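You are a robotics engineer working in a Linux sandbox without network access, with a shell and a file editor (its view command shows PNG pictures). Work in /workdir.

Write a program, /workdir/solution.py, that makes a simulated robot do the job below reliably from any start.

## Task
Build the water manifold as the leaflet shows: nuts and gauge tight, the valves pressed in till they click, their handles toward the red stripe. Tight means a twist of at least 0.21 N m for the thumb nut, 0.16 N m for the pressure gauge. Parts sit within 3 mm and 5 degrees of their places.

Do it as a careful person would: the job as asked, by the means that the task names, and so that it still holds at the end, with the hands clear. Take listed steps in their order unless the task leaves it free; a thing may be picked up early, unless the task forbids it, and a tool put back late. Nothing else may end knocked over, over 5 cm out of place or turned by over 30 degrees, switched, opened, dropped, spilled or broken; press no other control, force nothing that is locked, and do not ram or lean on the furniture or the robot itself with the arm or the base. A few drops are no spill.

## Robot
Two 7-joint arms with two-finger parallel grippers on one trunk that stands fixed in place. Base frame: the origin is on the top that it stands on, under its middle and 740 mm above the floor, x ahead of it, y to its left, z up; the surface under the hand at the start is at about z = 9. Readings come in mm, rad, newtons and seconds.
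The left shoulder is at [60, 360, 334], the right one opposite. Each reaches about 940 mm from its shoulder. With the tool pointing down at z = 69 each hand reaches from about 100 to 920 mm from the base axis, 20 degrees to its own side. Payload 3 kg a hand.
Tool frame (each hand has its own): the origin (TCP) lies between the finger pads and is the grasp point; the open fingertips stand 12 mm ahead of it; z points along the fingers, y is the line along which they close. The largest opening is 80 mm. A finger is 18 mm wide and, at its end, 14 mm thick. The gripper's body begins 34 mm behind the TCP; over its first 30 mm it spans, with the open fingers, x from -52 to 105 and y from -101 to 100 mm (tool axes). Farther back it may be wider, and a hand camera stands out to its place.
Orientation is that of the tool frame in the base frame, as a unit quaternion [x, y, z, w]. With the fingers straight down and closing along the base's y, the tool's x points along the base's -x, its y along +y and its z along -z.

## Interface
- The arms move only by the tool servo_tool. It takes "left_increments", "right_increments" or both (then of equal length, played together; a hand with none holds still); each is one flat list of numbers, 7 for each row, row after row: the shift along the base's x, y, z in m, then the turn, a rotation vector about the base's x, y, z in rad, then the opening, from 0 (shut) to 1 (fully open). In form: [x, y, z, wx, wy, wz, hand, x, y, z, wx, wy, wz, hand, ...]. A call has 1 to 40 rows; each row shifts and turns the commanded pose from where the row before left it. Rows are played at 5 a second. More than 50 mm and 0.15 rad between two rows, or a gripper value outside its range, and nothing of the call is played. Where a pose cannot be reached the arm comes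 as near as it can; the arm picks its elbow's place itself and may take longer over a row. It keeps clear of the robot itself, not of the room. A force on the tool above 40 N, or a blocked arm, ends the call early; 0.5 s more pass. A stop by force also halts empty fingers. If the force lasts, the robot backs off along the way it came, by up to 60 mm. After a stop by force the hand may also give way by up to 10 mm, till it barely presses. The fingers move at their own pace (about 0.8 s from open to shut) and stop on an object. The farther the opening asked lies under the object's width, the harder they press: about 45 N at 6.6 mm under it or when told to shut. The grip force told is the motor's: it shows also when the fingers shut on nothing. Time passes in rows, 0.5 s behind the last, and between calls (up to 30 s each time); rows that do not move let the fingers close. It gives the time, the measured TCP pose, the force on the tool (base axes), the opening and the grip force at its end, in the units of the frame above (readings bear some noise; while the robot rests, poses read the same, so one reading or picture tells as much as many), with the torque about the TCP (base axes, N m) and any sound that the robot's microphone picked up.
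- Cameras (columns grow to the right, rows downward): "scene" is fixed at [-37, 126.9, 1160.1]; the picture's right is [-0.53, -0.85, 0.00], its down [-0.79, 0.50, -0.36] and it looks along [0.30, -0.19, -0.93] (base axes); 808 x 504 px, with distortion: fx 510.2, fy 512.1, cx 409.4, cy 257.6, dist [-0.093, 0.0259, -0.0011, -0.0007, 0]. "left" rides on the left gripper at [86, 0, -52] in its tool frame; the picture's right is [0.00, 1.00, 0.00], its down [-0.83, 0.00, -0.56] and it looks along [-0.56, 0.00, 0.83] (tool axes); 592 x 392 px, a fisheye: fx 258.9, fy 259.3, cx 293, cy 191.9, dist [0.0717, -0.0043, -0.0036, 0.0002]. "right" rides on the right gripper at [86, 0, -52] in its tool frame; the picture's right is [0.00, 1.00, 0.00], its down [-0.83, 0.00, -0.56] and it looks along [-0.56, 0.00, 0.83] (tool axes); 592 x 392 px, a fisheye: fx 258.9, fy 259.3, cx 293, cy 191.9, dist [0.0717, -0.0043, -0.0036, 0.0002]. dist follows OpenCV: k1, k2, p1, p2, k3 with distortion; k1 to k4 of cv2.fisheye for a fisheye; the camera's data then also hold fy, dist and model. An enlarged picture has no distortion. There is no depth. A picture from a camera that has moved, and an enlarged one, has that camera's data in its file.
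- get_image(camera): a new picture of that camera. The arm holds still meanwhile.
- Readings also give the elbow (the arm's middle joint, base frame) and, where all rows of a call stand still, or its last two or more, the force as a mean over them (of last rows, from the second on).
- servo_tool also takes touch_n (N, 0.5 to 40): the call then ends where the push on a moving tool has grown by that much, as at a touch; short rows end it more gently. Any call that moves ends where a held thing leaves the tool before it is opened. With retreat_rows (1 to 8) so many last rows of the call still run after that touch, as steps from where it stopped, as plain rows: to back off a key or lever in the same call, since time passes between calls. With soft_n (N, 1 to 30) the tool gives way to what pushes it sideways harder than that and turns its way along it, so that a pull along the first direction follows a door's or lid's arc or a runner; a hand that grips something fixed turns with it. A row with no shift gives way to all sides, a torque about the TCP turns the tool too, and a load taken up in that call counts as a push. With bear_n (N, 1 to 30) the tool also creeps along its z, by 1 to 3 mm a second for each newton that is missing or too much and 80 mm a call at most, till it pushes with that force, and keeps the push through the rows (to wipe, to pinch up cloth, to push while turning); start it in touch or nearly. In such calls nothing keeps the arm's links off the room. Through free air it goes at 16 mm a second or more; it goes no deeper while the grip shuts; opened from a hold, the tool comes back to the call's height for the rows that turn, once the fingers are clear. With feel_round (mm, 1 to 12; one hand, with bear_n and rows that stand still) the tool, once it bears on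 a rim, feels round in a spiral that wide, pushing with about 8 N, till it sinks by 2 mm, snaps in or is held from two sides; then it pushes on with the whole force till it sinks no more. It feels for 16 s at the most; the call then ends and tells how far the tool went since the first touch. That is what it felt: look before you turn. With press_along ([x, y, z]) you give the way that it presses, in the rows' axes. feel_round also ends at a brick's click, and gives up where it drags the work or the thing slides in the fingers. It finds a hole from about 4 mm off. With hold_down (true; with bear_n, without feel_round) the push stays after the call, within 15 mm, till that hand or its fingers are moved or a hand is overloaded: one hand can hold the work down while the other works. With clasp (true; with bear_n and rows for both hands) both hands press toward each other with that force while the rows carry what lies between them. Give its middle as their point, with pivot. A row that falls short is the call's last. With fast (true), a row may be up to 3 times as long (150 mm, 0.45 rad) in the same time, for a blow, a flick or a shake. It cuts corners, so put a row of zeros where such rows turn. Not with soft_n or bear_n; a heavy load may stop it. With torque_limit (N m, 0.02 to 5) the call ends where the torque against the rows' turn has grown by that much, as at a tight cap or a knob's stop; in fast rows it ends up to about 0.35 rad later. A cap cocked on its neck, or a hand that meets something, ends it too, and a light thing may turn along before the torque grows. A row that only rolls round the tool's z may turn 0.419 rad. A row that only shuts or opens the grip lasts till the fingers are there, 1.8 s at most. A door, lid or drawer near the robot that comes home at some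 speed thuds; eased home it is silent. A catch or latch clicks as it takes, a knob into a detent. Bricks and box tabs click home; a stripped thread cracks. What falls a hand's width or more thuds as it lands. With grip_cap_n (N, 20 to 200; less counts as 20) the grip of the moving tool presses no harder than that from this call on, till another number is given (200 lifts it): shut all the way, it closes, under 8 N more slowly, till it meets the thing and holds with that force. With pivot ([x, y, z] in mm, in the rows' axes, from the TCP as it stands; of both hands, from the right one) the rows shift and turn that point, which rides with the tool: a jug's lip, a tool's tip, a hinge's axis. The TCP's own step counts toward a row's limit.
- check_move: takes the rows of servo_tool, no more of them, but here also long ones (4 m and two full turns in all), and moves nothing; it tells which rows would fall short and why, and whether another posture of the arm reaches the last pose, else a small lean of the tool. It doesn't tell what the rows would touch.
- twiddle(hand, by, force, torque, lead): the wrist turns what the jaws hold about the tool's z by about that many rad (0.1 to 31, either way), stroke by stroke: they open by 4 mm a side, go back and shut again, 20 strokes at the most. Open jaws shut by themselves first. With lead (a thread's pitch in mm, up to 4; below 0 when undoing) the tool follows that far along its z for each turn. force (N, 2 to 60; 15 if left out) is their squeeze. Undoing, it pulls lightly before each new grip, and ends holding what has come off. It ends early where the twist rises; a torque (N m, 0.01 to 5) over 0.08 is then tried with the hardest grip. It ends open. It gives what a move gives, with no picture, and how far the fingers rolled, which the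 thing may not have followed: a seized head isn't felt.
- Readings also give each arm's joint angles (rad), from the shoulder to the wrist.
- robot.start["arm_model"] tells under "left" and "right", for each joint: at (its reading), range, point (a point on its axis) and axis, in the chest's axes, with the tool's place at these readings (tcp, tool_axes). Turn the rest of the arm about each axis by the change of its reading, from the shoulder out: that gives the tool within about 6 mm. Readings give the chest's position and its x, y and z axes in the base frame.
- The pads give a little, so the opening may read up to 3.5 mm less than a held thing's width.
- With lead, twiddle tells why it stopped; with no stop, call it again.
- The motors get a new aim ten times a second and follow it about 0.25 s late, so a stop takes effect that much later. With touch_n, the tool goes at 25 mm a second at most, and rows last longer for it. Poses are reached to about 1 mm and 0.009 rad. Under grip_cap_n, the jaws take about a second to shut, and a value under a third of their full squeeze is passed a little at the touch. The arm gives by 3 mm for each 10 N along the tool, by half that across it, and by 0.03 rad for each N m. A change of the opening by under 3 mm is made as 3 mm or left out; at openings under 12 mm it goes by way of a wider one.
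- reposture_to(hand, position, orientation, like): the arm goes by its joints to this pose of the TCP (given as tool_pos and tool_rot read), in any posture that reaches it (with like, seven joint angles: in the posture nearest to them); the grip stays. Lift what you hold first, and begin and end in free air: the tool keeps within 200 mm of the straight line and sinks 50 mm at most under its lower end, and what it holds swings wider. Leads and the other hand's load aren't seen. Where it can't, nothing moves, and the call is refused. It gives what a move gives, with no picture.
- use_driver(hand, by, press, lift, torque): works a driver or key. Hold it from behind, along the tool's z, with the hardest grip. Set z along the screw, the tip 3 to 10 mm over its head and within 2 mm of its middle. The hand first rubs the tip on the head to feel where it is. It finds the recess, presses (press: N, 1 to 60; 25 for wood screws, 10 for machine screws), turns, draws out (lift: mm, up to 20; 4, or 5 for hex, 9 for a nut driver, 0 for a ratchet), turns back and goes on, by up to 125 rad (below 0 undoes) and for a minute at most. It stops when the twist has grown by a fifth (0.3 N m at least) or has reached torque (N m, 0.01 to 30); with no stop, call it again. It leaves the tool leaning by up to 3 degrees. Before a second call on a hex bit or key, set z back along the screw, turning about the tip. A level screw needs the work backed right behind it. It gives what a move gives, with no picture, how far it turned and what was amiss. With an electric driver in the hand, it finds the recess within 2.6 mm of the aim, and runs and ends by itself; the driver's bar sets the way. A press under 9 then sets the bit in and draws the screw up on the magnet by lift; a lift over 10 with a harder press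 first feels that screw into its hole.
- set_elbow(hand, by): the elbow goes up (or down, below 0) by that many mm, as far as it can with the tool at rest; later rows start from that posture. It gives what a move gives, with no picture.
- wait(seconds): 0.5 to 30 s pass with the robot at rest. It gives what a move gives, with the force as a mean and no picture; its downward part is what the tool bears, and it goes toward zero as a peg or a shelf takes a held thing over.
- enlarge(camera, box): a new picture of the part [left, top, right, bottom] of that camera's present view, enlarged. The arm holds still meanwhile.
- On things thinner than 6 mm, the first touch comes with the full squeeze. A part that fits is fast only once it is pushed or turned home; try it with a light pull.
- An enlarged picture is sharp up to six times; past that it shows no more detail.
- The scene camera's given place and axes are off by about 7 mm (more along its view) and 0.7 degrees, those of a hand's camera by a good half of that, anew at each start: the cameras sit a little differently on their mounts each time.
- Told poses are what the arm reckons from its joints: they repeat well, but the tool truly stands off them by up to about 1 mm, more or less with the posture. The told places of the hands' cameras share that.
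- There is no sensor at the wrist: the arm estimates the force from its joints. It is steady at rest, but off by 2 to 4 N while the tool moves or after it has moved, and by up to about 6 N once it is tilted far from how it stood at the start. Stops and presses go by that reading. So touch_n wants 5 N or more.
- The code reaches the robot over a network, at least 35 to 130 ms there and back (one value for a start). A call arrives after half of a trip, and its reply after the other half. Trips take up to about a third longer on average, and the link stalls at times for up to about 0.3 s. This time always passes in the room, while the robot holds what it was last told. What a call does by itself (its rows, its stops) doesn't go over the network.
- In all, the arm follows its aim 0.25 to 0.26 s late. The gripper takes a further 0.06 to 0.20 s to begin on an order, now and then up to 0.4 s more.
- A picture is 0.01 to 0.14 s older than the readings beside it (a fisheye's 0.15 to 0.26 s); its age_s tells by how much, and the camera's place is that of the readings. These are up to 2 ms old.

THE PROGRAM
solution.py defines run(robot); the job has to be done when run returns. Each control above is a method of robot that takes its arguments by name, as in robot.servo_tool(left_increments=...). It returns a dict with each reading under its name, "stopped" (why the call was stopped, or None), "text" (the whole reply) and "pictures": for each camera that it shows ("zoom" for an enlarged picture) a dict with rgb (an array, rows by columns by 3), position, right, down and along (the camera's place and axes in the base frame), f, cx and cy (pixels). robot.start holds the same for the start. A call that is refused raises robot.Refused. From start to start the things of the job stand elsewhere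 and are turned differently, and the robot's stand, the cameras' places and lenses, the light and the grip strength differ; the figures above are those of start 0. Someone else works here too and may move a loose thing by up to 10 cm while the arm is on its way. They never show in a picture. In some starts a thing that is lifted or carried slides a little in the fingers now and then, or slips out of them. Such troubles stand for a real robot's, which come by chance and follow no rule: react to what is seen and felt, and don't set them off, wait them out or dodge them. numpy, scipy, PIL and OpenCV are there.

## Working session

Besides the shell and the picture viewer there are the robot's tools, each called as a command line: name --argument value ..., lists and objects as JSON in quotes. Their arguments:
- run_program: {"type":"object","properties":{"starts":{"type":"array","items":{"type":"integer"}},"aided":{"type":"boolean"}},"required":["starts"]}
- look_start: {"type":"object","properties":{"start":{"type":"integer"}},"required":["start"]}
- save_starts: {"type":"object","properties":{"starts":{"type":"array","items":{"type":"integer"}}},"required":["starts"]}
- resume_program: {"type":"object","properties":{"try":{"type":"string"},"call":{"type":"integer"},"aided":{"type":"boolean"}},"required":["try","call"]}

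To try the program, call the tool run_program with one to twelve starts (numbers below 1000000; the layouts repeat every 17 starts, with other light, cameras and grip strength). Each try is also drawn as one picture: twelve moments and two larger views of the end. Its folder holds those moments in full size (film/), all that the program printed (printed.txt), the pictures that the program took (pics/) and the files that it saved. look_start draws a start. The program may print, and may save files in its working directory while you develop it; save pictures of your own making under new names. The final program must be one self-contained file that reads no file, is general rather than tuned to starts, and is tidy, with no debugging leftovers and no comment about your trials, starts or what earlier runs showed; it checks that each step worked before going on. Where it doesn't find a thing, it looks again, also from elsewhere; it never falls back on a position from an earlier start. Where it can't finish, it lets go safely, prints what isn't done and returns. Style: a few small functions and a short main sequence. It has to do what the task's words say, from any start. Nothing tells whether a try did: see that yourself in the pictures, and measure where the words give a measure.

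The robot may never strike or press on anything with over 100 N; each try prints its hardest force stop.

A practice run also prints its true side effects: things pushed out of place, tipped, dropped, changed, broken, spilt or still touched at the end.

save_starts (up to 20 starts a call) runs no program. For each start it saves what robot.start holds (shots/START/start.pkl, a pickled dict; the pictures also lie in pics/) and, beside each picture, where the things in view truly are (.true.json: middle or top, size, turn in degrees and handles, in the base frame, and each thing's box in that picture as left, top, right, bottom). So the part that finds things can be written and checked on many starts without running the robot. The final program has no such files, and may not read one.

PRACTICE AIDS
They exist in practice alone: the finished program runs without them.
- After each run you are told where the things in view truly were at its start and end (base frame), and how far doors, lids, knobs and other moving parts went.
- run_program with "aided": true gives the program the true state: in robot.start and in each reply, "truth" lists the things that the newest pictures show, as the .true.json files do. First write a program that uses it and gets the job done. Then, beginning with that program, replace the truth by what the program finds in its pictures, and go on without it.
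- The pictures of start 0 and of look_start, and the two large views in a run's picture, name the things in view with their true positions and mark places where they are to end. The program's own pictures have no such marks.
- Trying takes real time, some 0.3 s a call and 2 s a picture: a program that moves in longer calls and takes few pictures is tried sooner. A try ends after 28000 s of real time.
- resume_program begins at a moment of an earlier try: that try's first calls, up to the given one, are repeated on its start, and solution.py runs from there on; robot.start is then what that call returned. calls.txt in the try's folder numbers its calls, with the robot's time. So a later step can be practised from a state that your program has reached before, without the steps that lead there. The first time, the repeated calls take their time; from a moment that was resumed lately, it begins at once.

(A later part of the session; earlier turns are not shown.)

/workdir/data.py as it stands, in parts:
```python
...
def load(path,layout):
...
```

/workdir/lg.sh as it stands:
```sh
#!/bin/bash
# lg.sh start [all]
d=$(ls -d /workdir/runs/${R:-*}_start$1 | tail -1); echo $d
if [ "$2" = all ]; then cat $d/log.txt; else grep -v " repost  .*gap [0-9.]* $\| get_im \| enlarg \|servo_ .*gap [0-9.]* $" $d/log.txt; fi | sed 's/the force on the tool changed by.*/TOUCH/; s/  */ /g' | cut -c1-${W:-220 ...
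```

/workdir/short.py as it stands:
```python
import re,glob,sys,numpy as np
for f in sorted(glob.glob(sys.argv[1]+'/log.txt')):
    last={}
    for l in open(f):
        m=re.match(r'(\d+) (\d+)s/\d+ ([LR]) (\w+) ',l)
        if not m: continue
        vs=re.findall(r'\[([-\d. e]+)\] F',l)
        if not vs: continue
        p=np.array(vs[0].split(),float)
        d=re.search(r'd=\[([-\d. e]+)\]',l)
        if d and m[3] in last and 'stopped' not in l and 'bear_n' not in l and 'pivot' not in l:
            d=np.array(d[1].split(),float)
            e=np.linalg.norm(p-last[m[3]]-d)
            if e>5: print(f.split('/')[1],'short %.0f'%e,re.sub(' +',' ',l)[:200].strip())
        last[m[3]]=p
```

```bash
cd /workdir && R=030 W=260 ./lg.sh 84 all | sed -n '/^424 /,/^434 /p'; R=030 W=260 ./lg.sh 97 all | sed -n '/^596 /,/^604 /p';  R=030 W=260 ./lg.sh 96 all | sed -n '/^130 /,/^146 /p'; R=030 W=200 ./lg.sh 87 | grep -n "blue valve\|TROUBLE\|END cold" | cut -c1-200
```

```text
596 1545s/2452 R servo_ {'touch_n': 8} d=[-0.01 -0.29 -6.95] [296. 399.5 141.6] F [-1.7 0.4 -1.7] gap 20.7 
597 1547s/2456 R servo_ {'touch_n': 6} d=[ 0.69 0.41 -13.75] [296.5 400.2 135.9] F [-1.3 -0.3 -0.7] gap 20.7 stopped in row 5 (right hand): TOUCH
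 # left [-0.19 0.29 12.05]
598 1564s/2505 R servo_ {'bear_n': 8, 'feel_round': 3, 'press_along': [0, 0, -1]} d=[0. 0. 0.] [296.5 401.2 126.1] F [-2. 0.3 6.3] gap 21.1 the right tool went since the first touch: [0.1, 0.9, -8.1]
 # left after feeling [-0.19 1.29 2.25]
599 1568s/2516 R servo_ {'touch_n': 30} d=[ 0.19 -1.29 -17.25] [296.3 400.4 123.2] F [-6.5 -8.4 30.3] gap 21.1 heard: snap
 # left [-0.39 0.49 -0.65]
600 1570s/2521 R servo_ d=[0. 0. 0.] [296.3 400.2 123.2] F [-2.2 0.1 -0.2] gap 27.9 
601 1572s/2523 R servo_ d=[ 8.1 -14.14 57.75] [304.3 384.2 160.4] F [-1.9 -1.4 -1.6] gap 27.9 
603 1574s/2525 R get_im [304.4 384.3 160.3] F [-2. -1.4 -1.6] gap 27.9 121
604 1577s/2529 R repost [ 366. -104.1 397.9] F [ 0.7 0.9 -0.7] gap 27.9 
130 278s/643 R repost [ 387. -133.3 249.6] F [ 0.7 1.1 -0.6] gap 41.0 
132 279s/646 R enlarg {'box': [233, 0, 352, 331]} [ 386.8 -133. 249.3] F [ 0.7 1.3 -0.7] gap 41.0 31
134 280s/648 L get_im [326.1 -60.3 242.1] F [ 0.9 1. -2.5] gap 26.7 32
 # hold red bar [-0.01 0.24 -0.2 ] [-0. -0.12 0.1 ] q 0.80 ERR [-0.2 -0.3 -0.4] tilt 22/23
 # taker sees [0.19 0. 0.08] [-0.04 0.09 0.06] q 0.80 ERR [-0.3 -0.4 -0.4] tilt 22/23
135 284s/655 R servo_ {'touch_n': 8} d=[ -0.36 15.13 -37.61] [ 387.2 -117.8 211.9] F [-0.8 1.6 -0.3] gap 41.0 
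136 285s/657 R servo_ {'touch_n': 8} d=[ -0.9 7.54 -18.7 ] [ 386.3 -110. 192.8] F [ 1.8 1.6 -1.2] gap 41.0 
137 287s/660 R servo_ d=[0. 0. 0.] [ 386.2 -109.9 192.7] F [ 1.8 1.5 -1.1] gap 30.0 
138 288s/662 L servo_ d=[0. 0. 0.] [326.1 -60.3 242.2] F [ 0.6 1.1 -0.9] gap 41.6 
139 289s/663 L servo_ d=[-31.96 17.21 47.78] [322.2 -57.7 248.2] F [ 0.1 0.9 -1.1] gap 41.6 
141 290s/666 R get_im [ 386.1 -109.7 192.3] F [ 1.5 1.3 -0.8] gap 30.0 33
 # hold red bar [-0.02 0.09 0.04] [ 0. -0.03 0.06] q 0.78 ERR [-0.5 -0.2 0.1] tilt 22/23
142 294s/676 L repost [534.3 420.9 355.4] F [0.1 2.1 1.9] gap 41.6 
143 296s/679 L repost [195.5 814.2 474.8] F [-0.3 1.3 0.4] gap 41.6 
144 305s/711 R repost [311.6 288.9 244.9] F [ 1.3 0.4 -4.2] gap 30.0 
145 307s/714 R repost [293.3 376.2 185.5] F [ 0.6 0.1 -2.5] gap 30.0 
147 308s/717 R get_im [293.2 376.2 185.2] F [ 0.6 -0.4 -2.9] gap 30.0 34
 # hold red bar [-0.06 0.08 0.06] [-0. -0.11 0.05] q 0.45 ERR [-0.5 5.9 18.2] tilt 0/19
 # slid? [ 3.59 -0.02 26.2 ] [ 0. 19.15 -0.01] q 0.74 score 0.45 ERR [-0.8 1.5 -5. ] tilt 19/19
148 318s/740 R servo_ {'touch_n': 15} d=[ 0. 0. 139.72] [293.8 377. 324.9] F [ 2.2 0.4 -3.8] gap 30.0 
 # TROUBLE the red bar has slid in the fingers
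149 320s/742 R servo_ d=[0. 0. 0.] [293.9 376.9 325.2] F [ 2.3 0.3 -3.9] gap 30.0 
 # meet 29 [ 0. 8. 20.] [ 0. -0. 1.] [[ 0.39 0.91 0.11]
 [381.97 -33.91 180.15]]
150 326s/761 L servo_ d=[0. 0. 0.] [197.3 813.5 473.8] F [-0.2 1.3 1. ] gap 41.6 
151 328s/764 L repost [344.5 738.9 474.3] F [-1. 1.6 -1.3] gap 41.6 
152 340s/797 R repost [378.8 204.5 471.3] F [ 0.5 0.8 -3.5] gap 30.0 
153 342s/802 R repost [315.5 147. 254.5] F [ 1.6 1.4 -4.4] gap 30.0 
154 344s/805 R repost [382.3 -34.5 179.8] F [ 2.1 2.4 -3.5] gap 30.0 
155 347s/813 L repost [493.7 388.4 331.7] F [ 0.4 1.3 -0.3] gap 41.6 
156 350s/817 L repost [450.3 25.2 175. ] F [-0.2 1.4 -1.1] gap 41.6 
158 351s/820 L enlarg {'box': [225, 0, 370, 256]} [450.4 25.4 175. ] F [-0.2 1.2 -1.2] gap 41.6 35
160 352s/823 R get_im [381.7 -33.7 179.9] F [ 1.3 1.4 -4. ] gap 30.0 36
 # hold red bar [ 0.05 0.17 -0.23] [-0.01 0.11 -0.03] q 0.77 ERR [0.2 4. 0.5] tilt 103/103
 # taker sees [0.08 0.01 0.11] [ 0.09 -0.03 -0.06] q 0.96 ERR [0.3 3.9 0.5] tilt 103/103
161 355s/829 L servo_ {'touch_n': 8} d=[ -3.89 -38.58 -8.86] [446.7 -12.1 166. ] F [ 1. 2.2 -1.9] gap 41.6 
162 356s/831 L servo_ {'touch_n': 8} d=[ -1.8 -20.54 -4.21] [444.4 -33.5 162.4] F [ 0.8 1.4 -0.9] gap 41.6 
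163 358s/833 L servo_ d=[0. 0. 0.] [444.3 -33.3 162.1] F [ 1. 1.4 -1.1] gap 30.0 
164 360s/836 R servo_ d=[0. 0. 0.] [381.7 -33.7 179.9] F [ 1.6 1.5 -1.9] gap 42.1 
165 362s/838 R servo_ d=[-23.55 -54.79 -6.6 ] [358.2 -88.5 173.3] F [ 1.9 0.9 -2.2] gap 42.1 
167 363s/841 L get_im [444.2 -33.4 161.7] F [ 0.7 1.1 -0.8] gap 30.0 37
 # hold red bar [ 0. -0.09 0.04] [-0. -0.01 -0.03] q 0.06 ERR [0.3 3.6 0.5] tilt 103/103
 # slid? [0.59 0.09 3.23] [0. 0.21 0.09] q 1.00 score 0.84 ERR [-0.7 0.6 -0.2] tilt 102/103
 # meet 29 [ 0. 36. 20.] [ 0. 0. -1.] [[ 0.02 -0.99 0.1 ]
 [448.56 21.16 207.64]]
168 374s/872 R servo_ d=[0. 0. 0.] [358.1 -88.1 173.4] F [ 1.8 0.9 -2.2] gap 42.1 
169 378s/878 R repost [ 361.6 -202.9 201.3] F [ 1.1 0.5 -2.8] gap 42.1 
170 380s/881 R repost [ 458.5 -360. 397.8] F [ 1.1 2.1 -1.3] gap 42.1 
171 387s/903 L repost [484.5 -0.8 313.8] F [ 0.4 1.4 -4.2] gap 30.0 
172 389s/907 L repost [448.5 21.1 207.6] F [ 2.2 0.8 -2.6] gap 30.0 
173 392s/912 R repost [477.6 -40.4 216. ] F [ 2.5 1.1 -1.1] gap 42.1 
175 394s/915 R enlarg {'box': [225, 0, 362, 235]} [477.7 -40.6 216.2] F [ 2.4 1.1 -1.1] gap 42.1 38
177 395s/917 L get_im [448.5 21. 207.9] F [ 2.2 0.8 -2.5] gap 30.0 39
 # hold red bar [-0.19 -0.14 0.06] [ 0. -0.04 0.02] q 0.81 ERR [ 1. 0.9 -0.2] tilt 84/84
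 # taker sees [ 0.04 -0.1 0.03] [ 0.01 -0. -0.03] q 0.76 ERR [ 0.9 0.9 -0.2] tilt 84/84
178 398s/922 R servo_ {'touch_n': 8} d=[-1.12 39.94 -3.43] [477.7 -0.5 212.9] F [ 1.1 1.2 -1.4] gap 42.1 
179 399s/924 R servo_ {'touch_n': 8} d=[-1.59 19.74 -2.08] [475.6 19. 211.2] F [ 1.2 2. -2.7] gap 42.1 
180 401s/926 R servo_ d=[0. 0. 0.] [475.8 19.1 210.9] F [ 1.3 2.4 -3. ] gap 30.0 
181 402s/928 L servo_ d=[0. 0. 0.] [448.5 21. 208. ] F [ 1.3 0.9 -0.7] gap 42.1 
182 404s/931 L servo_ d=[-1.17 59.7 -5.91] [446.9 80.5 202.4] F [-0.1 0.2 -1.3] gap 42.1 
184 405s/934 R get_im [475.7 19.2 210.8] F [ 1.2 2.5 -2.6] gap 30.0 40
 # hold red bar [ 0.05 0.17 -0.09] [ 0. -0.07 0.02] q 0.70 ERR [ 0.7 0.8 -0.1] tilt 85/84
185 408s/939 L repost [509.7 445.7 369.1] F [ 0. -0.8 -1.3] gap 42.1 
186 410s/942 L repost [196. 814. 474.1] F [-0.1 0.1 0.2] gap 42.1 
187 418s/959 R repost [241.6 182. 274.7] F [ 0.8 -0.3 -5.6] gap 30.0 
188 420s/962 R repost [294. 346.1 185.4] F [ 0.8 0.1 -2. ] gap 30.0 
190 421s/965 R get_im [293.7 345.8 185.9] F [ 0.7 0. -2. ] gap 30.0 41
 # hold red bar [0.07 0.14 0.09] [ 0.01 -0.1 0.02] q 0.69 ERR [-1.5 1.5 -0.6] tilt 0/0
 # aim [-2.61 -0.69 -0.11] q 0.63
191 427s/975 R servo_ {'touch_n': 8} d=[ -2.21 -0.56 -111.86] [291. 345.9 73.4] F [-0.7 0.2 -2. ] gap 30.0 
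193 428s/977 R get_im [291. 346. 73.7] F [-0.7 0.2 -2.2] gap 30.0 42
 # hold red bar [ 0.07 0.13 -0.15] [ 0. -0.03 0.02] q 0.60 ERR [-1.3 1.6 -0.7] tilt 0/1
 # aim [-0.12 -0.29 -0.01] q 0.34
194 430s/980 R servo_ {'touch_n': 8} d=[ 3.11 -0.28 -6.73] [294. 345.9 67. ] F [ 0.1 1.3 -2.3] gap 30.0 
195 433s/985 R servo_ {'touch_n': 6} d=[ 0.11 -0.18 -24.03] [294.7 346. 51.5] F [-0.3 1.7 -0.3] gap 30.0 stopped in row 12 (right hand): TOUCH
 # left [0.59 0.28 5.53]
196 436s/989 R servo_ {'bear_n': 8, 'feel_round': 3, 'press_along': [0, 0, -1]} d=[0. 0. 0.] [294.5 346.9 45.7] F [ 0.9 0.3 -1.7] gap 30.0 the right tool went since the first touch: [0.0, -0.1, -5.3] | stopped in row 3 (right hand): it sank and bears again, or
 # left after feeling [ 0.39 1.18 -0.27]
197 437s/991 R servo_ d=[0. 0. 0.] [294.6 347.1 45.6] F [ 0.8 0.8 -0.4] gap 37.0 
198 439s/993 R servo_ d=[ 0. -0.68 60. ] [294.7 346.2 106. ] F [ 0.3 0.6 -1.2] gap 37.0 
200 440s/994 R get_im [294.6 346.2 106. ] F [ 0.3 0.6 -1.2] gap 37.0 43
201 444s/998 R repost [ 365.4 -103.6 397.8] F [ 0.3 0.8 -1.3] gap 37.0 
202 446s/1000 L repost [316.2 296.6 235.9] F [-0.3 2. -0.6] gap 42.1 
204 448s/1003 L get_im [316.1 296.6 235.8] F [-0.4 1.9 -0.4] gap 42.1 44
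 # sits red bar [ 0.7 -0.96 0.61] [-0.13 -0.04 -0.06] q 0.67 ERR [-0.4 -0.3 0.3] tilt 0/0
SAVED s2 call 204
205 451s/1009 L repost [205.5 711.2 172.3] F [ 1.5 -0.6 1. ] gap 42.1 
207 452s/1010 L get_im [206.2 710. 172.5] F [0.9 0.2 0.8] gap 42.1 45
208 456s/1014 L repost [140.5 736. 167.2] F [0.9 1.7 0.7] gap 42.1 
210 457s/1016 L get_im [140.5 736.1 167.1] F [1. 1.6 0.8] gap 42.1 46
 # search strap [174.59 693.15 8.49] [ 0. -0. 1.] score 1.18 ERR [-0.4 0.1 -0.5] tilt 0/0
211 466s/1030 L servo_ d=[0. 0. 0.] [140.5 736. 167.1] F [0.9 1.6 0.8] gap 35.9 
212 469s/1033 L repost [191. 690. 75.8] F [0.2 1.6 1.3] gap 35.9 
 # pick strap left 36 [-1.29 0. 17.83] [ 0.26 0. -0.97] [-0.26 0.04 -0.97]
215 471s/1035 L enlarg {'box': [250, 68, 340, 318]} [191. 690. 75.8] F [0.2 1.5 1.2] gap 35.9 47
 # last look [0.65 0.35 0.25] [-0. -0. -0.03] q 1.00 ERR [ 0.2 0.5 -0.3] tilt 0/0
216 473s/1037 L servo_ {'touch_n': 8} d=[ -9.37 2.39 -38.39] [181.8 692.4 36.9] F [0.9 1.4 2. ] gap 35.9 
217 474s/1038 L servo_ {'touch_n': 8} d=[ -5.28 0.88 -18.81] [175.7 693.6 18.1] F [0.4 0.3 0.7] gap 35.9 
218 476s/1040 L servo_ d=[0. 0. 0.] [175.7 693.5 18.1] F [0.3 0.6 1. ] gap 23.5 
219 477s/1042 L servo_ {'touch_n': 15} d=[ 0. 0. 15.] [176.4 693.2 34.1] F [ 0.2 1.6 -1. ] gap 23.5 
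220 481s/1047 L servo_ {'touch_n': 20} d=[10.61 -2.12 75.27] [187.5 691. 108.3] F [-0.8 2. 0.3] gap 23.5 
222 482s/1049 L get_im [187.4 691.1 108.3] F [-0.8 2. 0.2] gap 23.5 48
 # hold strap [ 0.14 -0.04 0.09] [-0.02 -0.01 0.24] q 0.90 ERR [-0.2 0.2 -0.1] tilt 0/0
223 485s/1053 L repost [370.3 519.1 212.9] F [0.8 1.9 0.1] gap 23.5 
224 486s/1055 L repost [338.8 444.7 141.5] F [ 1. -0.1 -0.3] gap 23.5 
226 487s/1057 L get_im [338.9 444.9 141.4] F [ 0.9 0. -0.3] gap 23.5 49
 # hold strap [0.15 0.35 0.12] [-0. 0.02 0.05] q 0.72 ERR [ 0.1 0.2 -0.1] tilt 0/0
 # aim [ 1.1 -0.43 -0.01] q 0.52
227 490s/1062 L servo_ {'touch_n': 8} d=[ 1.54 -0.5 -42.3 ] [340.2 445.6 99.9] F [2.6 1.2 1.3] gap 23.5 
229 491s/1064 L get_im [340.1 445.6 100. ] F [2.5 1.2 1.4] gap 23.5 50
 # hold strap [ 0.14 -0.33 0.05] [-0. 0.03 -0.04] q 0.88 ERR [0.2 0.6 0.5] tilt 0/0
 # aim [ 1.34 -0.42 -0.01] q 0.65
230 493s/1066 L servo_ {'touch_n': 8} d=[ 0.72 -0.85 -7.89] [340.4 444.5 92. ] F [1.6 1.9 0.3] gap 23.5 
231 497s/1071 L servo_ {'touch_n': 6} d=[ 0.42 0.25 -29.89] [341.5 444.8 65.1] F [-0.7 0.3 2.6] gap 23.5 stopped in row 15 (left hand): TOUCH
 # left [ 0.68 0.05 -0.01]
232 498s/1072 L servo_ d=[0. 0. 0.] [341.4 444.8 65.1] F [-0.6 0.3 1.8] gap 30.5 
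233 500s/1073 L servo_ d=[15.71 -0.01 57.91] [356.3 444.4 123.4] F [ 1.5 1.3 -0.1] gap 30.5 
235 501s/1075 L get_im [356.3 444.3 123.2] F [1.7 1.2 0. ] gap 30.5 51
236 506s/1079 L repost [361.6 473.8 190.5] F [0.8 1. 0.9] gap 30.5 
238 507s/1081 L get_im [361.6 473.8 190.4] F [0.9 1.1 1. ] gap 30.5 52
 # sits strap [ 1.76 -0.62 -0.28] [-0.49 -0.02 0.22] q 0.95 ERR [ 0.3 0.6 -0.7] tilt 0/0
SAVED s3 call 238
239 510s/1084 L repost [392.5 831. 172.4] F [-0.8 -0.6 1.4] gap 30.5 
241 511s/1086 L get_im [392.7 830.8 172.6] F [-0.7 -0.6 1.3] gap 30.5 53
242 513s/1088 L repost [334.7 848.1 167.5] F [ 1.7 -0.6 0.3] gap 30.5 
244 514s/1090 L get_im [334.8 848. 167.4] F [ 1.7 -0.6 0.4] gap 30.5 54
 # search strap [387.04 867.12 8.43] [-0. 0. 1.] score 1.62 ERR [-1. 0.1 -0.6] tilt 0/0
245 521s/1099 L servo_ d=[0. 0. 0.] [334.8 848. 167.5] F [ 1.6 -0.6 0.5] gap 35.4 
246 523s/1102 L repost [386.4 883.9 75.5] F [0.9 1.5 0.8] gap 35.4 
 # pick strap left 36 [ 1.29 0. 17.83] [-0.26 0. -0.97] [ 0.01 -0.26 -0.97]
249 524s/1104 L enlarg {'box': [248, 68, 338, 318]} [386.2 883.9 75.7] F [1. 1.5 0.7] gap 35.4 55
 # last look [0.21 0.46 0.19] [-0. -0. -0.01] q 0.95 ERR [-0.7 0.6 -0.4] tilt 0/0
250 527s/1105 L servo_ {'touch_n': 8} d=[ 0.8 -9.85 -38.4 ] [387.8 874.2 37.6] F [0.8 2.6 2. ] gap 35.4 
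251 528s/1107 L servo_ {'touch_n': 8} d=[ -0.6 -5.32 -19.62] [386.3 868.8 17.5] F [0.7 0.2 1.3] gap 35.4 
252 530s/1108 L servo_ d=[0. 0. 0.] [386.4 868.9 17.7] F [0.9 0.1 1.1] gap 23.5 
253 531s/1110 L servo_ {'touch_n': 15} d=[ 0. 0. 15.] [386.6 868.6 32.8] F [ 0.6 1. -2.1] gap 23.5 
254 535s/1115 L servo_ {'touch_n': 20} d=[-0.52 11.11 75.19] [385.9 879.9 108.3] F [ 1.1 1.8 -0.9] gap 23.5 
256 536s/1118 L get_im [385.8 879.8 108. ] F [ 1. 1.7 -0.9] gap 23.5 56
 # hold strap [-0.04 0.04 -0.07] [ 0. -0.05 -0.05] q 0.78 ERR [-0.2 0.4 -0. ] tilt 0/0
257 539s/1122 L repost [409.3 587.3 133.5] F [0.8 1.8 0.5] gap 23.5 
258 540s/1124 L repost [441.5 478. 136.1] F [-0.5 1.8 -0.7] gap 23.5 
259 542s/1126 L repost [340.4 174.2 141.1] F [ 0.8 1.3 -1.2] gap 23.2 
261 543s/1128 L get_im [340. 174.7 140.6] F [ 0.7 1.3 -1.6] gap 23.2 57
 # hold strap [-0.15 -0.15 0.28] [-0. -0.04 -0.01] q 0.17 ERR [-0.3 -0.4 6.3] tilt 0/0
 # slid? [-2.06 0.06 5.67] [ 0. -0.46 -0.01] q 0.90 score 0.72 ERR [ 0.1 -0.2 0.6] tilt 0/0
262 550s/1138 L servo_ {'touch_n': 15} d=[ 0. 0. 76.62] [340.4 175.2 217.5] F [ 0.7 0.8 -2.5] gap 23.2 
 # TROUBLE the strap has slid in the fingers
263 551s/1139 L servo_ d=[0. 0. 0.] [340.3 175.2 217.3] F [ 0.6 0.8 -2.4] gap 23.2 
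 # meet 8 [-42.52 1.93 13. ] [ 0.26 -0.97 0. ] [[ 0.71 -0.4 -0.58]
 [431.22 -67.04 167.79]]
264 554s/1143 R servo_ d=[0. 0. 0.] [ 365.5 -103.5 397.3] F [ 0.9 0.4 -0.9] gap 20.0 
265 556s/1146 R repost [ 453.2 -291.4 397.7] F [ 0.3 0.7 -1.3] gap 20.0 
266 559s/1151 L repost [ 216.9 -133.5 170.4] F [1.3 2.7 0.8] gap 23.2 
267 562s/1156 L repost [430.8 -67.2 167.9] F [ 0.4 0.8 -0.5] gap 23.2 
268 564s/1159 R repost [ 482. -113.9 216.7] F [ 1.8 -0.4 -2.4] gap 20.0 
270 565s/1161 R enlarg {'box': [237, 0, 327, 280]} [ 482.1 -114. 216.8] F [ 1.8 -0.5 -2.3] gap 20.0 58
272 566s/1163 L get_im [430.9 -67.2 167.7] F [ 0.5 0.7 -0.6] gap 23.2 59
 # hold strap [-0.43 -0.01 -0.15] [ 0.01 0.03 -0.11] q 0.85 ERR [ 0.7 -0.1 -0.1] tilt 43/42
273 570s/1170 R repost [ 434.7 -223.9 398.7] F [ 1. 1.4 -2.1] gap 20.0 
274 573s/1175 L repost [566.4 258.8 273.9] F [ 1.1 1.4 -0.2] gap 23.2 
275 576s/1178 L repost [339.5 175.5 147. ] F [0.7 0.7 0.2] gap 23.2 
277 577s/1180 L get_im [339.6 175.5 147.1] F [0.6 0.7 0.2] gap 23.2 60
 # hold strap [ 0.24 -0.19 0.1 ] [-0. -0.03 0.01] q 0.83 ERR [-0.2 0.4 0.1] tilt 0/0
 # aim [ 0.94 -0.54 -0.25] q 0.35
278 580s/1185 L servo_ {'touch_n': 8} d=[ 1.39 -0.77 -42.86] [340.7 173.8 103.5] F [-0.6 0.2 0.5] gap 23.2 
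280 581s/1187 L get_im [340.7 173.9 103.7] F [-0.4 0.3 0.3] gap 23.2 61
 # hold strap [0.16 0.14 0.09] [-0. -0.01 0.03] q 0.98 ERR [-0.2 -0.1 -0.4] tilt 0/0
 # aim [ 1.25 -0.29 -0.23] q 0.45
281 583s/1189 L servo_ {'touch_n': 8} d=[ 0.78 0.94 -6.4 ] [341.5 174.4 97.7] F [-0.1 1.1 1.5] gap 23.2 
282 587s/1194 L servo_ {'touch_n': 6} d=[ -0.02 0.44 -30.4 ] [342.3 174.6 70.7] F [0.7 2.1 1.9] gap 23.2 stopped in row 16 (left hand): TOUCH
 # left [ 0.82 -0.24 0.4 ]
283 588s/1196 L servo_ d=[0. 0. 0.] [342.3 174.6 70.6] F [0.6 2.1 2.6] gap 30.2 
284 590s/1198 L servo_ d=[16.41 0.22 57.71] [358.1 175.3 128.1] F [-1.1 1.3 -0.6] gap 30.2 
286 591s/1200 L get_im [357.9 175.1 127.8] F [-1. 1.1 -0.6] gap 30.2 62
287 595s/1204 L repost [390.7 478.1 302.9] F [ 0. 0.6 -0.1] gap 30.2 
288 597s/1207 L repost [152. 613.2 497.6] F [0.4 0.1 2.3] gap 30.2 
289 600s/1208 R repost [340. 173.6 196.3] F [ 0. 1. -0.4] gap 20.0 
291 601s/1211 R get_im [340. 173.6 196.2] F [-0.1 1. -0.3] gap 20.0 63
< truncated lines 190-718 >
...47
749 1915s/3205 L repost [450.5 526.6 375.9] F [-0.6 0.8 1.4] gap 26.5 
750 1917s/3208 L repost [197.2 812.8 473.9] F [0.9 0.5 1.5] gap 26.5 
751 1921s/3213 R repost [294.7 344.8 158.1] F [ 0.3 0.5 -1.5] gap 23.5 
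753 1922s/3215 R get_im [294.6 344.7 158.4] F [ 0.2 0.6 -1.4] gap 23.5 149
 # hold red valve [ 0.05 -0.04 0.05] [ 0.01 -0.02 -0. ] q 0.80 ERR [-0.1 -0.4 0.8] tilt 0/0
 # aim [ 1.14 0.73 -0.03] q 0.61
754 1925s/3219 R servo_ {'touch_n': 8} d=[ 0.95 1.12 -31.83] [296.1 345.7 126.4] F [-0.2 0.8 -0.6] gap 23.5 
756 1926s/3221 R get_im [296. 345.6 126.4] F [-0.2 1. -0.5] gap 23.5 150
 # hold red valve [ 0.02 0.04 -0.14] [0.01 0.04 0. ] q 0.75 ERR [0.4 0.5 0.9] tilt 0/0
 # aim [ 0.87 0.56 -0.03] q 0.75
757 1927s/3224 R servo_ {'touch_n': 8} d=[-0.71 0.1 -6.97] [294.5 345.7 118.8] F [-0.6 0.3 -1.3] gap 23.5 
758 1929s/3230 R servo_ {'touch_n': 6} d=[ 0.79 -0. -13.37] [295.5 345.9 110.1] F [-0.8 0.3 -0.9] gap 23.5 stopped in row 7 (right hand): TOUCH
 # left [0.21 0.2 8.67]
759 1934s/3243 R servo_ {'touch_n': 30} d=[ -0.21 -0.2 -23.67] [295.2 345.8 101.7] F [ -4.9 -11.9 23.6] gap 23.5 heard: snap
 # left [-0.09 0.1 0.27]
760 1936s/3247 R servo_ d=[0. 0. 0.] [295.3 345.6 101.7] F [-0.7 1.9 -1.2] gap 30.5 
761 1938s/3248 R servo_ d=[-0. 0.12 60. ] [295.3 345.6 148.5] F [ 1.1 -0.2 -0.2] gap 30.5 
763 1939s/3250 R get_im [295. 345.7 147.7] F [ 1.1 -0.5 -0.8] gap 30.5 151
764 1943s/3252 R repost [ 365.5 -103.9 398.1] F [ 0.6 0.6 -0.2] gap 30.5 
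765 1946s/3255 L repost [326.7 328.7 208.8] F [0.4 2. 2.5] gap 26.5 
767 1948s/3257 L get_im [326.7 328.7 208.8] F [0.4 2. 2.6] gap 26.5 152
 # sits red valve [0.75 0.54 0.36] [0.03 0.04 0.1 ] q 0.78 ERR [-0.5 0.5 0.3] tilt 0/0
SAVED s12 call 767
768 1951s/3261 R repost [ 459. -360.7 398.1] F [-0.5 1.6 -1.5] gap 30.5 
769 1953s/3262 L repost [399.7 55.5 177. ] F [-0.7 2.9 3.7] gap 26.5 
771 1954s/3264 L get_im [399.6 55.9 177.4] F [-0.7 3. 4.1] gap 26.5 153
772 1957s/3266 L repost [452.5 429.4 398. ] F [-0.5 1.6 3.4] gap 26.5 
773 1960s/3268 R repost [435.9 52.7 176.1] F [ 0.1 1.3 -1.4] gap 30.5 
775 1960s/3269 R get_im [435.9 52.8 176.1] F [ 0.1 1.3 -1.4] gap 30.5 154
 # search red valve [412.17 91.76 29.34] [ 0.03 -0.75 0.66] score 1.53 ERR [-0.8 0.8 1.3] tilt 49/47
776 1973s/3288 R servo_ d=[0. 0. 0.] [435.6 54. 175.9] F [ 0.1 1.2 -1.6] gap 47.5 
777 1977s/3291 R repost [413.4 35.4 78.2] F [ 0.9 1.4 -1.5] gap 47.5 
 # pick red valve right 47 [ 6. 0. 48.] [ 0. 0. -1.] [-0.02 0.75 -0.66]
780 1978s/3293 R enlarg {'box': [246, 152, 340, 270]} [413.3 35.6 78.4] F [ 1.1 1.4 -1.4] gap 47.5 155
 # last look [-0.33 -0.36 -0.15] [-0. -0. 0.4] q 0.75 ERR [-1. 0.4 1.2] tilt 49/47
781 1980s/3294 R servo_ {'touch_n': 8} d=[ -0.67 29.78 -26.57] [412.5 64.9 51.9] F [ 0.1 0.6 -1.9] gap 47.5 
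782 1982s/3296 R servo_ {'touch_n': 8} d=[ -0.35 15.56 -13.2 ] [412.2 80.7 38.7] F [-0.5 0.9 -1.9] gap 47.5 
783 1984s/3297 R servo_ d=[0. 0. 0.] [412.1 80.8 38.9] F [-0.6 1.2 -1.7] gap 35.9 
784 1985s/3299 R servo_ {'touch_n': 15} d=[ 0. 0. 15.] [411.7 80.6 54.4] F [ 0.7 1.5 -2.5] gap 35.9 
785 1988s/3303 R servo_ {'touch_n': 20} d=[ 1. -31.88 45.73] [412.7 48. 99.4] F [ 1.6 2.3 -3.3] gap 35.9 
787 1989s/3305 R get_im [412.5 48.2 99.3] F [ 1.6 2.3 -3.4] gap 35.9 156
 # hold red valve [-0.52 0.03 -0.09] [ 0.02 -0.21 0. ] q 0.73 ERR [-0.6 0.5 0.4] tilt 49/46
788 1992s/3310 L repost [353. 567.7 395.9] F [1.2 0.7 1.4] gap 26.5 
789 1994s/3313 L repost [274.5 783.1 474. ] F [-1.2 0.9 1.7] gap 26.5 
790 2003s/3327 R repost [450.9 200.6 250.2] F [ 1.4 2.2 -3.1] gap 35.6 
791 2006s/3330 R repost [288.2 289.9 162.3] F [-0.5 0.4 -1.8] gap 35.4 
793 2007s/3332 R get_im [288.2 289.9 162.8] F [-0.5 0.4 -1.9] gap 35.4 157
 # hold red valve [-0.01 -0.07 0.48] [ 0.04 -0.14 -0.03] q 0.62 ERR [-0.6 1.2 1.1] tilt 0/3
 # aim [-0.56 1.38 -0. ] q 0.74
794 2010s/3338 R servo_ {'touch_n': 8} d=[ -0.17 1.13 -32.02] [288.4 290.6 130.2] F [-1.2 1.8 -2.5] gap 35.4 
796 2011s/3341 R get_im [288.5 290.6 129.9] F [-1.1 1.6 -2.6] gap 35.4 158
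 # hold red valve [-0.25 -0.14 -0.02] [ 0.05 -0.15 -0.01] q 0.59 ERR [-1.3 0.8 0.2] tilt 0/3
 # aim [-0.44 0.14 0.02] q 0.82
797 2012s/3345 R servo_ {'touch_n': 8} d=[-0.26 -0.7 -6.12] [288.7 289.6 123.8] F [ 0.5 1.4 -2.8] gap 35.4 
798 2014s/3349 R servo_ {'touch_n': 6} d=[ -0.46 0.3 -14.02] [288.5 290.8 118.9] F [ 0.7 2.2 -2. ] gap 35.4 stopped in row 5 (right hand): TOUCH
 # left [ 0.26 0.9 13.12]
799 2017s/3356 R servo_ {'bear_n': 8, 'feel_round': 3, 'press_along': [0, 0, -1]} d=[0. 0. 0.] [289.2 292.3 111.8] F [ 0.6 1.9 -0.2] gap 35.4 the right tool went since the first touch: [0.3, 0.9, -6.5] | stopped in row 3 (right hand): it sank and bears again, 
 # left after feeling [0.96 2.4 6.02]
800 2022s/3369 R servo_ {'touch_n': 30} d=[ -0.96 -2.4 -21.02] [289.1 291.9 106.4] F [ 0.8 0.9 -0.1] gap 35.4 heard: snap | stopped in row 22 (right hand): TOUCH
 # left [0.86 2. 0.62]
801 2023s/3371 R servo_ d=[0. 0. 0.] [289.1 292.1 106.4] F [ 1. 1.3 -0.9] gap 42.4 
802 2025s/3372 R servo_ d=[-0.34 -0.17 60. ] [289.5 291.9 166.7] F [ 0.5 1.6 -2.4] gap 42.4 
804 2026s/3374 R get_im [289.4 291.8 166.3] F [ 0.5 1.6 -2.3] gap 42.4 159
805 2030s/3377 R repost [ 365.1 -104.5 398.1] F [ 0.7 0.5 -2.6] gap 42.4 
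806 2033s/3379 L repost [328.3 277.9 209.1] F [1. 1.3 2.8] gap 26.5 
808 2034s/3380 L get_im [328.5 278. 209.3] F [1.1 1.3 3. ] gap 26.5 160
 # sits red valve [-0.06 2.91 0.69] [-0.17 0.98 1.51] q 0.66 ERR [-0.7 0.9 0.8] tilt 1/3
809 2037s/3383 L repost [453.6 290.2 397.9] F [-1.2 1.1 0.9] gap 26.5 
810 2037s/3384 L get_im [453.6 290.2 397.9] F [-1.2 1.1 0.9] gap 26.5 161
 # END hot water manifold [-43.9 11.9 49.1] -90.0 0
 # END cold water manifold [47.1 12.7 49.1] -90.0 0
 # END clamp strap [ 1.4 133.8 55.1] -89.0 0
 # END clamp strap [ 1.7 -136.2 55.2] -90.0 0
 # END hot outlet valve [-48.7 91. 91.1] -90.0 0
 # END hot outlet valve [-49. -19. 91.1] -90.0 3
 # END hot outlet valve [-48.8 35. 91.1] -90.0 0
 # END cold outlet valve [ 41. -20.3 91.2] -90.0 1
 # END cold outlet valve [41.3 91.7 91.1] -90.0 1
 # END cold outlet valve [41.2 35.7 91.1] -90.0 1
 # END thumb nut [ 0.7 -135.2 73.2] -83.0 0
 # END thumb nut [ 1.4 134.8 73.1] 79.0 0
 # END pressure gauge [ 46.9 -83.3 85.2] -100.0 0
 # END manifold leaflet [333.1 12. 133.2] -91.0 0
811 2043s/3390 R servo_ d=[0. 0. 0.] [ 365.5 -103.7 398.1] F [ 0.9 0.9 -2.3] gap 62.4 
812 2045s/3392 L repost [365.1 615.9 397.4] F [1.1 2.1 2.9] gap 26.5 
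813 2049s/3395 R repost [385.9 227.7 157.2] F [ 0.2 0.3 -0.5] gap 62.4 
815 2051s/3396 R servo_ {'touch_n': 8} d=[ -0.26 -0.52 -40.14] [385.8 226.7 116.3] F [-0.5 0.5 -0.6] gap 62.4 
816 2053s/3397 R servo_ {'touch_n': 8} d=[ -0.44 0.36 -19.24] [385.8 227.3 97.4] F [-0.1 1.2 -0.8] gap 62.4 
817 2054s/3400 R servo_ d=[0. 0. 0.] [385.4 227.8 97.5] F [-0.2 4.3 -1.2] gap 50.0 
819 2056s/3404 R servo_ d=[0. 0. 0.] [385.4 227.8 97.5] F [-0.4 4.4 -1.2] gap 50.0 
821 2058s/3409 R servo_ d=[0. 0. 0.] [385.4 227.8 97.5] F [-0.5 3.5 -1.2] gap 50.0 
823 2060s/3415 R servo_ d=[0. 0. 0.] [385.5 227.7 97.5] F [-0.7 3.3 -1.4] gap 50.0 
825 2062s/3419 R servo_ d=[0. 0. 0.] [385.5 227.7 97.5] F [-0.5 3.5 -1.4] gap 50.0 
827 2064s/3424 R servo_ d=[0. 0. 0.] [385.5 227.7 97.5] F [-0.7 3.8 -1.5] gap 50.0 
829 2066s/3429 R servo_ d=[0. 0. 0.] [385.5 227.7 97.5] F [-1.1 3.9 -1. ] gap 50.0 
831 2067s/3434 R servo_ d=[0. 0. 0.] [385.5 227.6 97.5] F [-1.4 4.1 -1.4] gap 50.0 
833 2069s/3440 R servo_ d=[0. 0. 0.] [385.5 227.6 97.6] F [-1.3 4.4 -1.4] gap 50.0 
835 2071s/3446 R servo_ d=[0. 0. 0.] [385.5 227.6 97.6] F [-1.6 4.2 -1.2] gap 50.0 
837 2073s/3450 R servo_ d=[0. 0. 0.] [385.4 227.6 97.6] F [-1.1 3.7 -1. ] gap 50.0 
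 # BREAK gauge 0.000:-0.19 0.016:-0.25 0.025:-0.24 0.040:-0.20 0.048:-0.15 0.065:-0.18 0.075:-0.13 0.090:-0.19 0.101:-0.12 0.111:-0.12
839 2075s/3455 R servo_ d=[0. 0. 0.] [385.8 226.8 97.8] F [-0.1 1. -1.3] gap 57.0 
840 2077s/3456 R servo_ d=[ 1.02 0.35 59.99] [387. 227.5 157.7] F [-0.4 0.6 -1.1] gap 57.0 
841 2082s/3462 L servo_ d=[0. 0. 0.] [365.5 615.5 397.4] F [1.4 2.6 3.1] gap 42.4 
842 2085s/3464 R repost [ 365.8 -103.5 398.2] F [ 0.8 0.6 -1.2] gap 57.0 
843 2087s/3466 L repost [339.1 460.8 136.8] F [-1. 2.4 2.5] gap 42.4 
845 2089s/3468 L servo_ {'touch_n': 8} d=[ 0.88 -10.02 -37.86] [339.9 450.1 99.2] F [-0.5 1.1 2. ] gap 42.4 
846 2090s/3469 L servo_ {'touch_n': 8} d=[ 0.17 -4.46 -19.59] [340.1 445.9 80.4] F [-0.5 0.6 2.9] gap 42.4 
847 2092s/3473 L servo_ d=[0. 0. 0.] [340.2 445.9 80.5] F [0.6 0.5 2.8] gap 30.5 
849 2094s/3480 L servo_ d=[0. 0. 0.] [340.2 445.9 80.5] F [-0.7 0.3 3. ] gap 30.5 
851 2096s/3486 L servo_ d=[0. 0. 0.] [340.2 445.8 80.5] F [-1.4 0.7 2.8] gap 30.5 
853 2098s/3494 L servo_ d=[0. 0. 0.] [340.2 445.8 80.4] F [0.9 0.9 2.8] gap 30.5 
855 2100s/3502 L servo_ d=[0. 0. 0.] [340.2 445.8 80.4] F [ 0.1 -0.1 4. ] gap 30.5 
857 2101s/3510 L servo_ d=[0. 0. 0.] [340.2 445.8 80.4] F [0.3 0.8 3.1] gap 30.5 
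859 2103s/3518 L servo_ d=[0. 0. 0.] [340.2 445.8 80.4] F [-0.8 0.7 3.1] gap 30.5 
861 2105s/3527 L servo_ d=[0. 0. 0.] [340.2 445.8 80.4] F [-1.3 -0.2 2.8] gap 30.5 
863 2107s/3535 L servo_ d=[0. 0. 0.] [340.2 445.8 80.4] F [0. 0.5 4.1] gap 30.5 
865 2109s/3543 L servo_ d=[0. 0. 0.] [340.2 445.8 80.4] F [-1.3 1.7 3. ] gap 30.5 
867 2111s/3549 L servo_ d=[0. 0. 0.] [340.2 445.8 80.4] F [-0.1 2.1 3.5] gap 30.5 
 # BREAK nut 0.006:-0.18 0.017:-0.20 0.026:-0.41 0.038:-0.27 0.053:-0.48 0.066:-0.35 0.074:-0.15 0.088:-0.10 0.100:-0.22 0.110:-0.25
869 2113s/3556 L servo_ d=[0. 0. 0.] [340.2 445.8 80.4] F [-0.9 2.7 3. ] gap 37.5 
870 2115s/3557 L servo_ d=[-1.96 15.47 57.94] [338.6 461.4 138.4] F [-0.1 -0.1 1.7] gap 37.5 
871 2119s/3563 R servo_ d=[0. 0. 0.] [ 365.7 -103.6 398. ] F [ 0.8 0.7 -1.4] gap 42.9 
872 2122s/3565 R repost [340.4 174.9 137.9] F [ 0.4 -0.7 -0.7] gap 42.9 
874 2124s/3567 R servo_ {'touch_n': 8} d=[ -0.34 -0.21 -39.85] [340. 174.5 97.9] F [ 0.7 1.4 -1. ] gap 42.9 
875 2125s/3568 R servo_ {'touch_n': 8} d=[ 0.09 0.2 -19.85] [340.3 175.1 78.4] F [ 1.1 0.4 -1.1] gap 42.9 
876 2127s/3572 R servo_ d=[0. 0. 0.] [339.9 175.2 77.7] F [ 1.2 1.6 -0.7] gap 31.1 
878 2129s/3578 R servo_ d=[0. 0. 0.] [339.8 175.3 77.6] F [ 1.6 2. -1.5] gap 31.1 
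880 2131s/3584 R servo_ d=[0. 0. 0.] [339.9 175.3 77.6] F [ 1.6 1.5 -1.4] gap 31.1 
882 2132s/3592 R servo_ d=[0. 0. 0.] [339.9 175.3 77.6] F [ 1.5 1.6 -1.4] gap 31.1 
884 2134s/3599 R servo_ d=[0. 0. 0.] [339.9 175.3 77.6] F [ 1.5 1.8 -1.3] gap 31.1 
886 2136s/3607 R servo_ d=[0. 0. 0.] [339.9 175.3 77.5] F [ 1. 1.3 -0.5] gap 31.1 
888 2138s/3614 R servo_ d=[0. 0. 0.] [339.9 175.3 77.5] F [ 0.8 -0.1 0.1] gap 31.1 
890 2140s/3619 R servo_ d=[0. 0. 0.] [339.9 175.3 77.5] F [ 1.4 0.4 -1.4] gap 31.1 
892 2142s/3625 R servo_ d=[0. 0. 0.] [339.9 175.3 77.5] F [ 2. 3. -1.2] gap 31.1 
894 2144s/3632 R servo_ d=[0. 0. 0.] [339.9 175.3 77.4] F [ 2. 2.4 -1.3] gap 31.1 
896 2146s/3641 R servo_ d=[0. 0. 0.] [339.9 175.4 77.3] F [ 1. 0.6 -1.4] gap 31.1 
 # BREAK nut 0.010:-0.09 0.024:-0.08 0.038:-0.09 0.044:-0.07 0.060:-0.02 0.074:0.12 0.082:0.09 0.096:-0.06 0.106:0.09 0.120:0.03
898 2149s/3648 R servo_ d=[0. 0. 0.] [339.9 175.3 78. ] F [ 0.9 0.3 -0.3] gap 38.1 
899 2151s/3649 R servo_ d=[ 0.01 -0.12 60. ] [340.1 175.2 138.3] F [ 1.1 1.2 -2.5] gap 38.1 
11: # search blue valve [ 405.11 -544.13 12.26] [-0. 1. -0.] score 1.27 ERR [ 0.1 -1.1 0.3] tilt 90/91
12: # search blue valve [ 520.24 -328.76 12.21] [-0. 1. -0.] score 1.20 ERR [-0.8 -0.8 0.2] tilt 90/91
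13: # search blue valve [ 517.54 -564.56 12.24] [-0. 1. -0.] score 1.26 ERR [-0.5 -1.6 0.2] tilt 90/91
81: # search blue valve [ 405.06 -543.93 12.27] [-0. 1. -0.] score 1.43 ERR [ 0.1 -0.9 0.3] tilt 90/91
82: # search blue valve [ 521.05 -328.3 12.23] [ 0. 1. -0.] score 1.55 ERR [ 0. -0.3 0.2] tilt 90/91
108: # search blue valve [ 520.86 -328.75 12.15] [ 0. 1. -0.] score 1.43 ERR [-0.1 -0.8 0.1] tilt 90/91
149: # search blue valve [ 405.44 -543.38 12.25] [-0. 1. 0.] score 1.59 ERR [ 0.4 -0.4 0.2] tilt 90/91
150: # search blue valve [ 517.63 -563.77 12.38] [0. 1. 0.] score 1.33 ERR [-0.4 -0.8 0.4] tilt 90/91
151: # pick blue valve right 27 [0. 4. 4.5] [ 0. -1. 0.] [-0. -0. -1.]
153: # hold blue valve [-0.01 0.08 0.04] [-0. 0.18 -0. ] q 0.49 ERR [-0.1 -0.4 0.7] tilt 90/91
157: # hold blue valve [-0.91 -0.66 0.68] [ 0.01 -0.17 0.16] q 0.83 ERR [0.5 0.5 0.6] tilt 28/28
159: # hold blue valve [ 0.38 -0.3 -0.07] [ 0.01 0.07 -0.01] q 0.53 ERR [0.3 0.5 0.6] tilt 28/28
161: # hold blue valve [ 0.32 -0.14 -0.03] [ 0.01 0.1 -0.01] q 0.55 ERR [ 0.3 -0.6 1.2] tilt 0/0
164: # hold blue valve [0.27 0.26 0.02] [ 0. 0.07 -0.03] q 0.60 ERR [ 0.1 -0.4 0.6] tilt 0/0
170: # sits blue valve [-0.29 0.05 0.31] [-0.07 0.21 0.69] q 0.80 ERR [ 0.1 -0.3 0.9] tilt 0/0
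175: # search blue valve [ 520.75 -328.58 12.25] [0. 1. 0.] score 1.72 ERR [-0.2 -0.6 0.3] tilt 90/91
176: # pick blue valve right 27 [0. 4. 4.5] [ 0. -1. 0.] [ 0. 0. -1.]
178: # hold blue valve [-0.07 -0.05 -0.12] [0. 0.22 0. ] q 0.81 ERR [0.3 0. 0.1] tilt 90/91
181: # hold blue valve [-0.18 -0.17 0.86] [-0. 0.73 0.03] q 0.74 ERR [-0.5 0.8 0.5] tilt 59/60
183: # hold blue valve [ 0.19 -0.03 -0.04] [ 0.02 0.07 -0.02] q 0.69 ERR [-0.7 0.7 0.5] tilt 59/60
184: # hold blue valve [-0.02 -0.24 -0.11] [ 0.02 0.05 -0.02] q 0.57 ERR [-0.1 -0.5 1.1] tilt 0/1
187: # hold blue valve [ 0.21 -0.09 -0.04] [ 0.01 0.08 -0.01] q 0.55 ERR [ 0.1 -0.6 0.8] tilt 0/1
196: # sits blue valve [-0.02 0.26 0.2 ] [-0.24 0.36 -0.32] q 0.75 ERR [ 0.5 0.1 -0.2] tilt 0/1
199: # search blue valve [ 517.11 -564.19 12.2 ] [-0. 1. 0.] score 1.63 ERR [-0.9 -1.2 0.2] tilt 90/91
200: # pick blue valve right 27 [0. 4. 4.5] [ 0. -1. 0.] [-0. -0. -1.]
202: # hold blue valve [ 0.01 0.07 -0.01] [0. 0.2 0. ] q 0.83 ERR [-0.8 -0.8 0.3] tilt 90/91
206:REFUSED right the blue valve has slipped out
207: # TROUBLE the blue valve has slipped out
208: # search blue valve [ 723.91 -454.07 12.31] [ 0. -1. 0.] score 0.69 ERR [-6.1 -0.1 -5.7] tilt 90/91
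209: # search blue valve [ 729.22 -455.1 17.96] [ 1. -0. -0.] score 1.41 ERR [-0.8 -1.1 -0. ] tilt 90/91
210: # pick blue valve right 79 [ 5.66 5.66 33.4 ] [-0.71 -0.71 0. ] [ 0.69 -0.16 -0.71]
212: # hold blue valve [-0.1 0.55 -0.29] [ 0.01 -0.05 0.01] q 0.68 ERR [-0.6 -1. -0.1] tilt 90/91
215: # hold blue valve [-0.21 0.11 0.4 ] [ 0.03 -0.16 0.12] q 0.73 ERR [-0.2 0.7 0.1] tilt 24/25
217: # hold blue valve [0.03 0.09 0.17] [-0. -0.08 -0. ] q 0.75 ERR [0.4 0.6 0.8] tilt 25/25
218: # hold blue valve [ 0.06 -0.22 -0.02] [ 0.02 -0.03 -0.02] q 0.76 ERR [0.4 0.1 0.5] tilt 0/1
220: # hold blue valve [0.3 0.21 0.17] [ 0. 0.06 -0.05] q 0.76 ERR [-0.3 0.4 0.4] tilt 0/0
226: # sits blue valve [0.2 0.55 0.33] [0.39 0.01 2.16] q 0.76 ERR [-0.3 0.8 -0.1] tilt 0/0
249: # TROUBLE the red valve did not sit in its place
294: # END cold water manifold [45.2 12.4 49.1] -90.0 0
300: # END cold outlet valve [ 39.2 -20.6 90.1] -85.0 0
301: # END cold outlet valve [39.2 91.4 90.1] -90.0 0
302: # END cold outlet valve [39.2 35.4 91.1] -90.0 0
```

```bash
cd /workdir && cat > rg.sh <<'E'
#!/bin/bash
# rg.sh RUN START from to  : log lines of these calls
R=$1 W=${W:-190} /workdir/lg.sh $2 all | awk -v a=$3 -v b=$4 '$1 ~ /^[0-9]+$/ {n=$1+0} n>=a && n<=b' | head -${N:-70}
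E
chmod +x rg.sh
python3 - <<'E'
import pickle,glob
last=None
for k,f in enumerate(sorted(glob.glob('runs/030_start87/v*.pkl'))):
    d=pickle.load(open(f,'rb'))
    for t in d['truth'] or []:
        if t['name']=='cold outlet valve' and abs(t['centre'][1]-d['plate'][1,3]+20)<8 and abs(t['centre'][0]-d['plate'][0,3]-39)<8 if d['plate'] is not None else False:
            s=(t['centre'],t['yaw'],t.get('tilt'))
            if s!=last: print(k,s)
            last=s
E
grep -n "sits blue valve" -B22 runs/030_start87/log.txt | tail -23 | sed 's/  */ /g' | cut -c1-230
```

```text
110 ([329.0, -61.0, 147.0], -89.0, 1)
111 ([331.0, -61.0, 115.0], -85.0, 0)
112 ([330.0, -62.0, 91.0], -85.0, 0)
123 ([329.0, -62.0, 90.0], -85.0, 0)
136 ([329.0, -61.0, 90.0], -85.0, 0)
600-532 1495s/2462 L get_im [413.9 34.7 224.9] F [ 0.5 -0.9 -1.8] gap 20.8 109
601- # hold blue valve [0.03 0.09 0.17] [-0. -0.08 -0. ] q 0.75 ERR [0.4 0.6 0.8] tilt 25/25
602-533 1498s/2467 R repost [ 365.7 -616.4 398.3] F [1.8 1.9 0.6] gap 78.5 
603-534 1502s/2477 L repost [ 203.6 -185. 317.7] F [ 1.7 -0.8 -2.3] gap 20.8 
604-535 1504s/2479 L repost [335.9 -60.2 180.3] F [-0.9 -2. -1.8] gap 20.8 
605-537 1505s/2481 L get_im [335.7 -60.5 180.6] F [-0.8 -2. -1.8] gap 20.8 110
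606- # hold blue valve [ 0.06 -0.22 -0.02] [ 0.02 -0.03 -0.02] q 0.76 ERR [0.4 0.1 0.5] tilt 0/1
607- # aim [0.58 0.6 0.05] q 0.69
608-538 1508s/2486 L servo_ {'touch_n': 8} d=[ 0.5 0.2 -31.87] [336.4 -60.1 148.6] F [0.3 0.7 0.6] gap 20.8 
609-540 1509s/2489 L get_im [336.5 -60.1 148.8] F [0.3 0.6 0.6] gap 20.8 111
610- # hold blue valve [0.3 0.21 0.17] [ 0. 0.06 -0.05] q 0.76 ERR [-0.3 0.4 0.4] tilt 0/0
611- # aim [0.58 0.59 0.03] q 0.69
612-541 1510s/2493 L servo_ {'touch_n': 8} d=[-0.59 -0.18 -6.85] [335.6 -61. 141.9] F [ 0.2 -0.3 0.6] gap 20.8 
613-542 1513s/2498 L servo_ {'touch_n': 6} d=[ 0.31 0.72 -13.95] [335.9 -60.2 130.2] F [1.2 0.6 0.6] gap 20.8 stopped in row 7 (left hand): the force on the tool changed by as much as was asked; the commanded pose now lies on the 
614- # left [-0.01 0.08 6.25]
615-543 1517s/2508 L servo_ {'touch_n': 30} d=[ 0.01 -0.08 -21.25] [335.7 -61. 124.5] F [ 1. -0.9 -0.8] gap 20.8 heard: snap | stopped in row 20 (left hand): the force on the tool changed by as much as was asked; the commanded pos
616- # left [-0.21 -0.72 0.55]
617-544 1519s/2509 L servo_ d=[0. 0. 0.] [335.6 -61. 124.5] F [ 1.2 -0.8 -0.9] gap 27.8 
618-545 1521s/2511 L servo_ d=[10.57 10.9 58.05] [346.5 -49.9 182.4] F [-1. 0.4 0.7] gap 27.8 
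619-547 1522s/2513 L get_im [346.7 -49.8 182.2] F [-0.9 0.3 0.9] gap 27.8 112
620-548 1524s/2516 L repost [302.3 -91. 208.7] F [-0.3 0.2 -0.3] gap 27.8 
621-550 1525s/2517 L get_im [302.4 -91. 208.8] F [-0.2 0.2 -0.3] gap 27.8 113
622: # sits blue valve [0.2 0.55 0.33] [0.39 0.01 2.16] q 0.76 ERR [-0.3 0.8 -0.1] tilt 0/0
```

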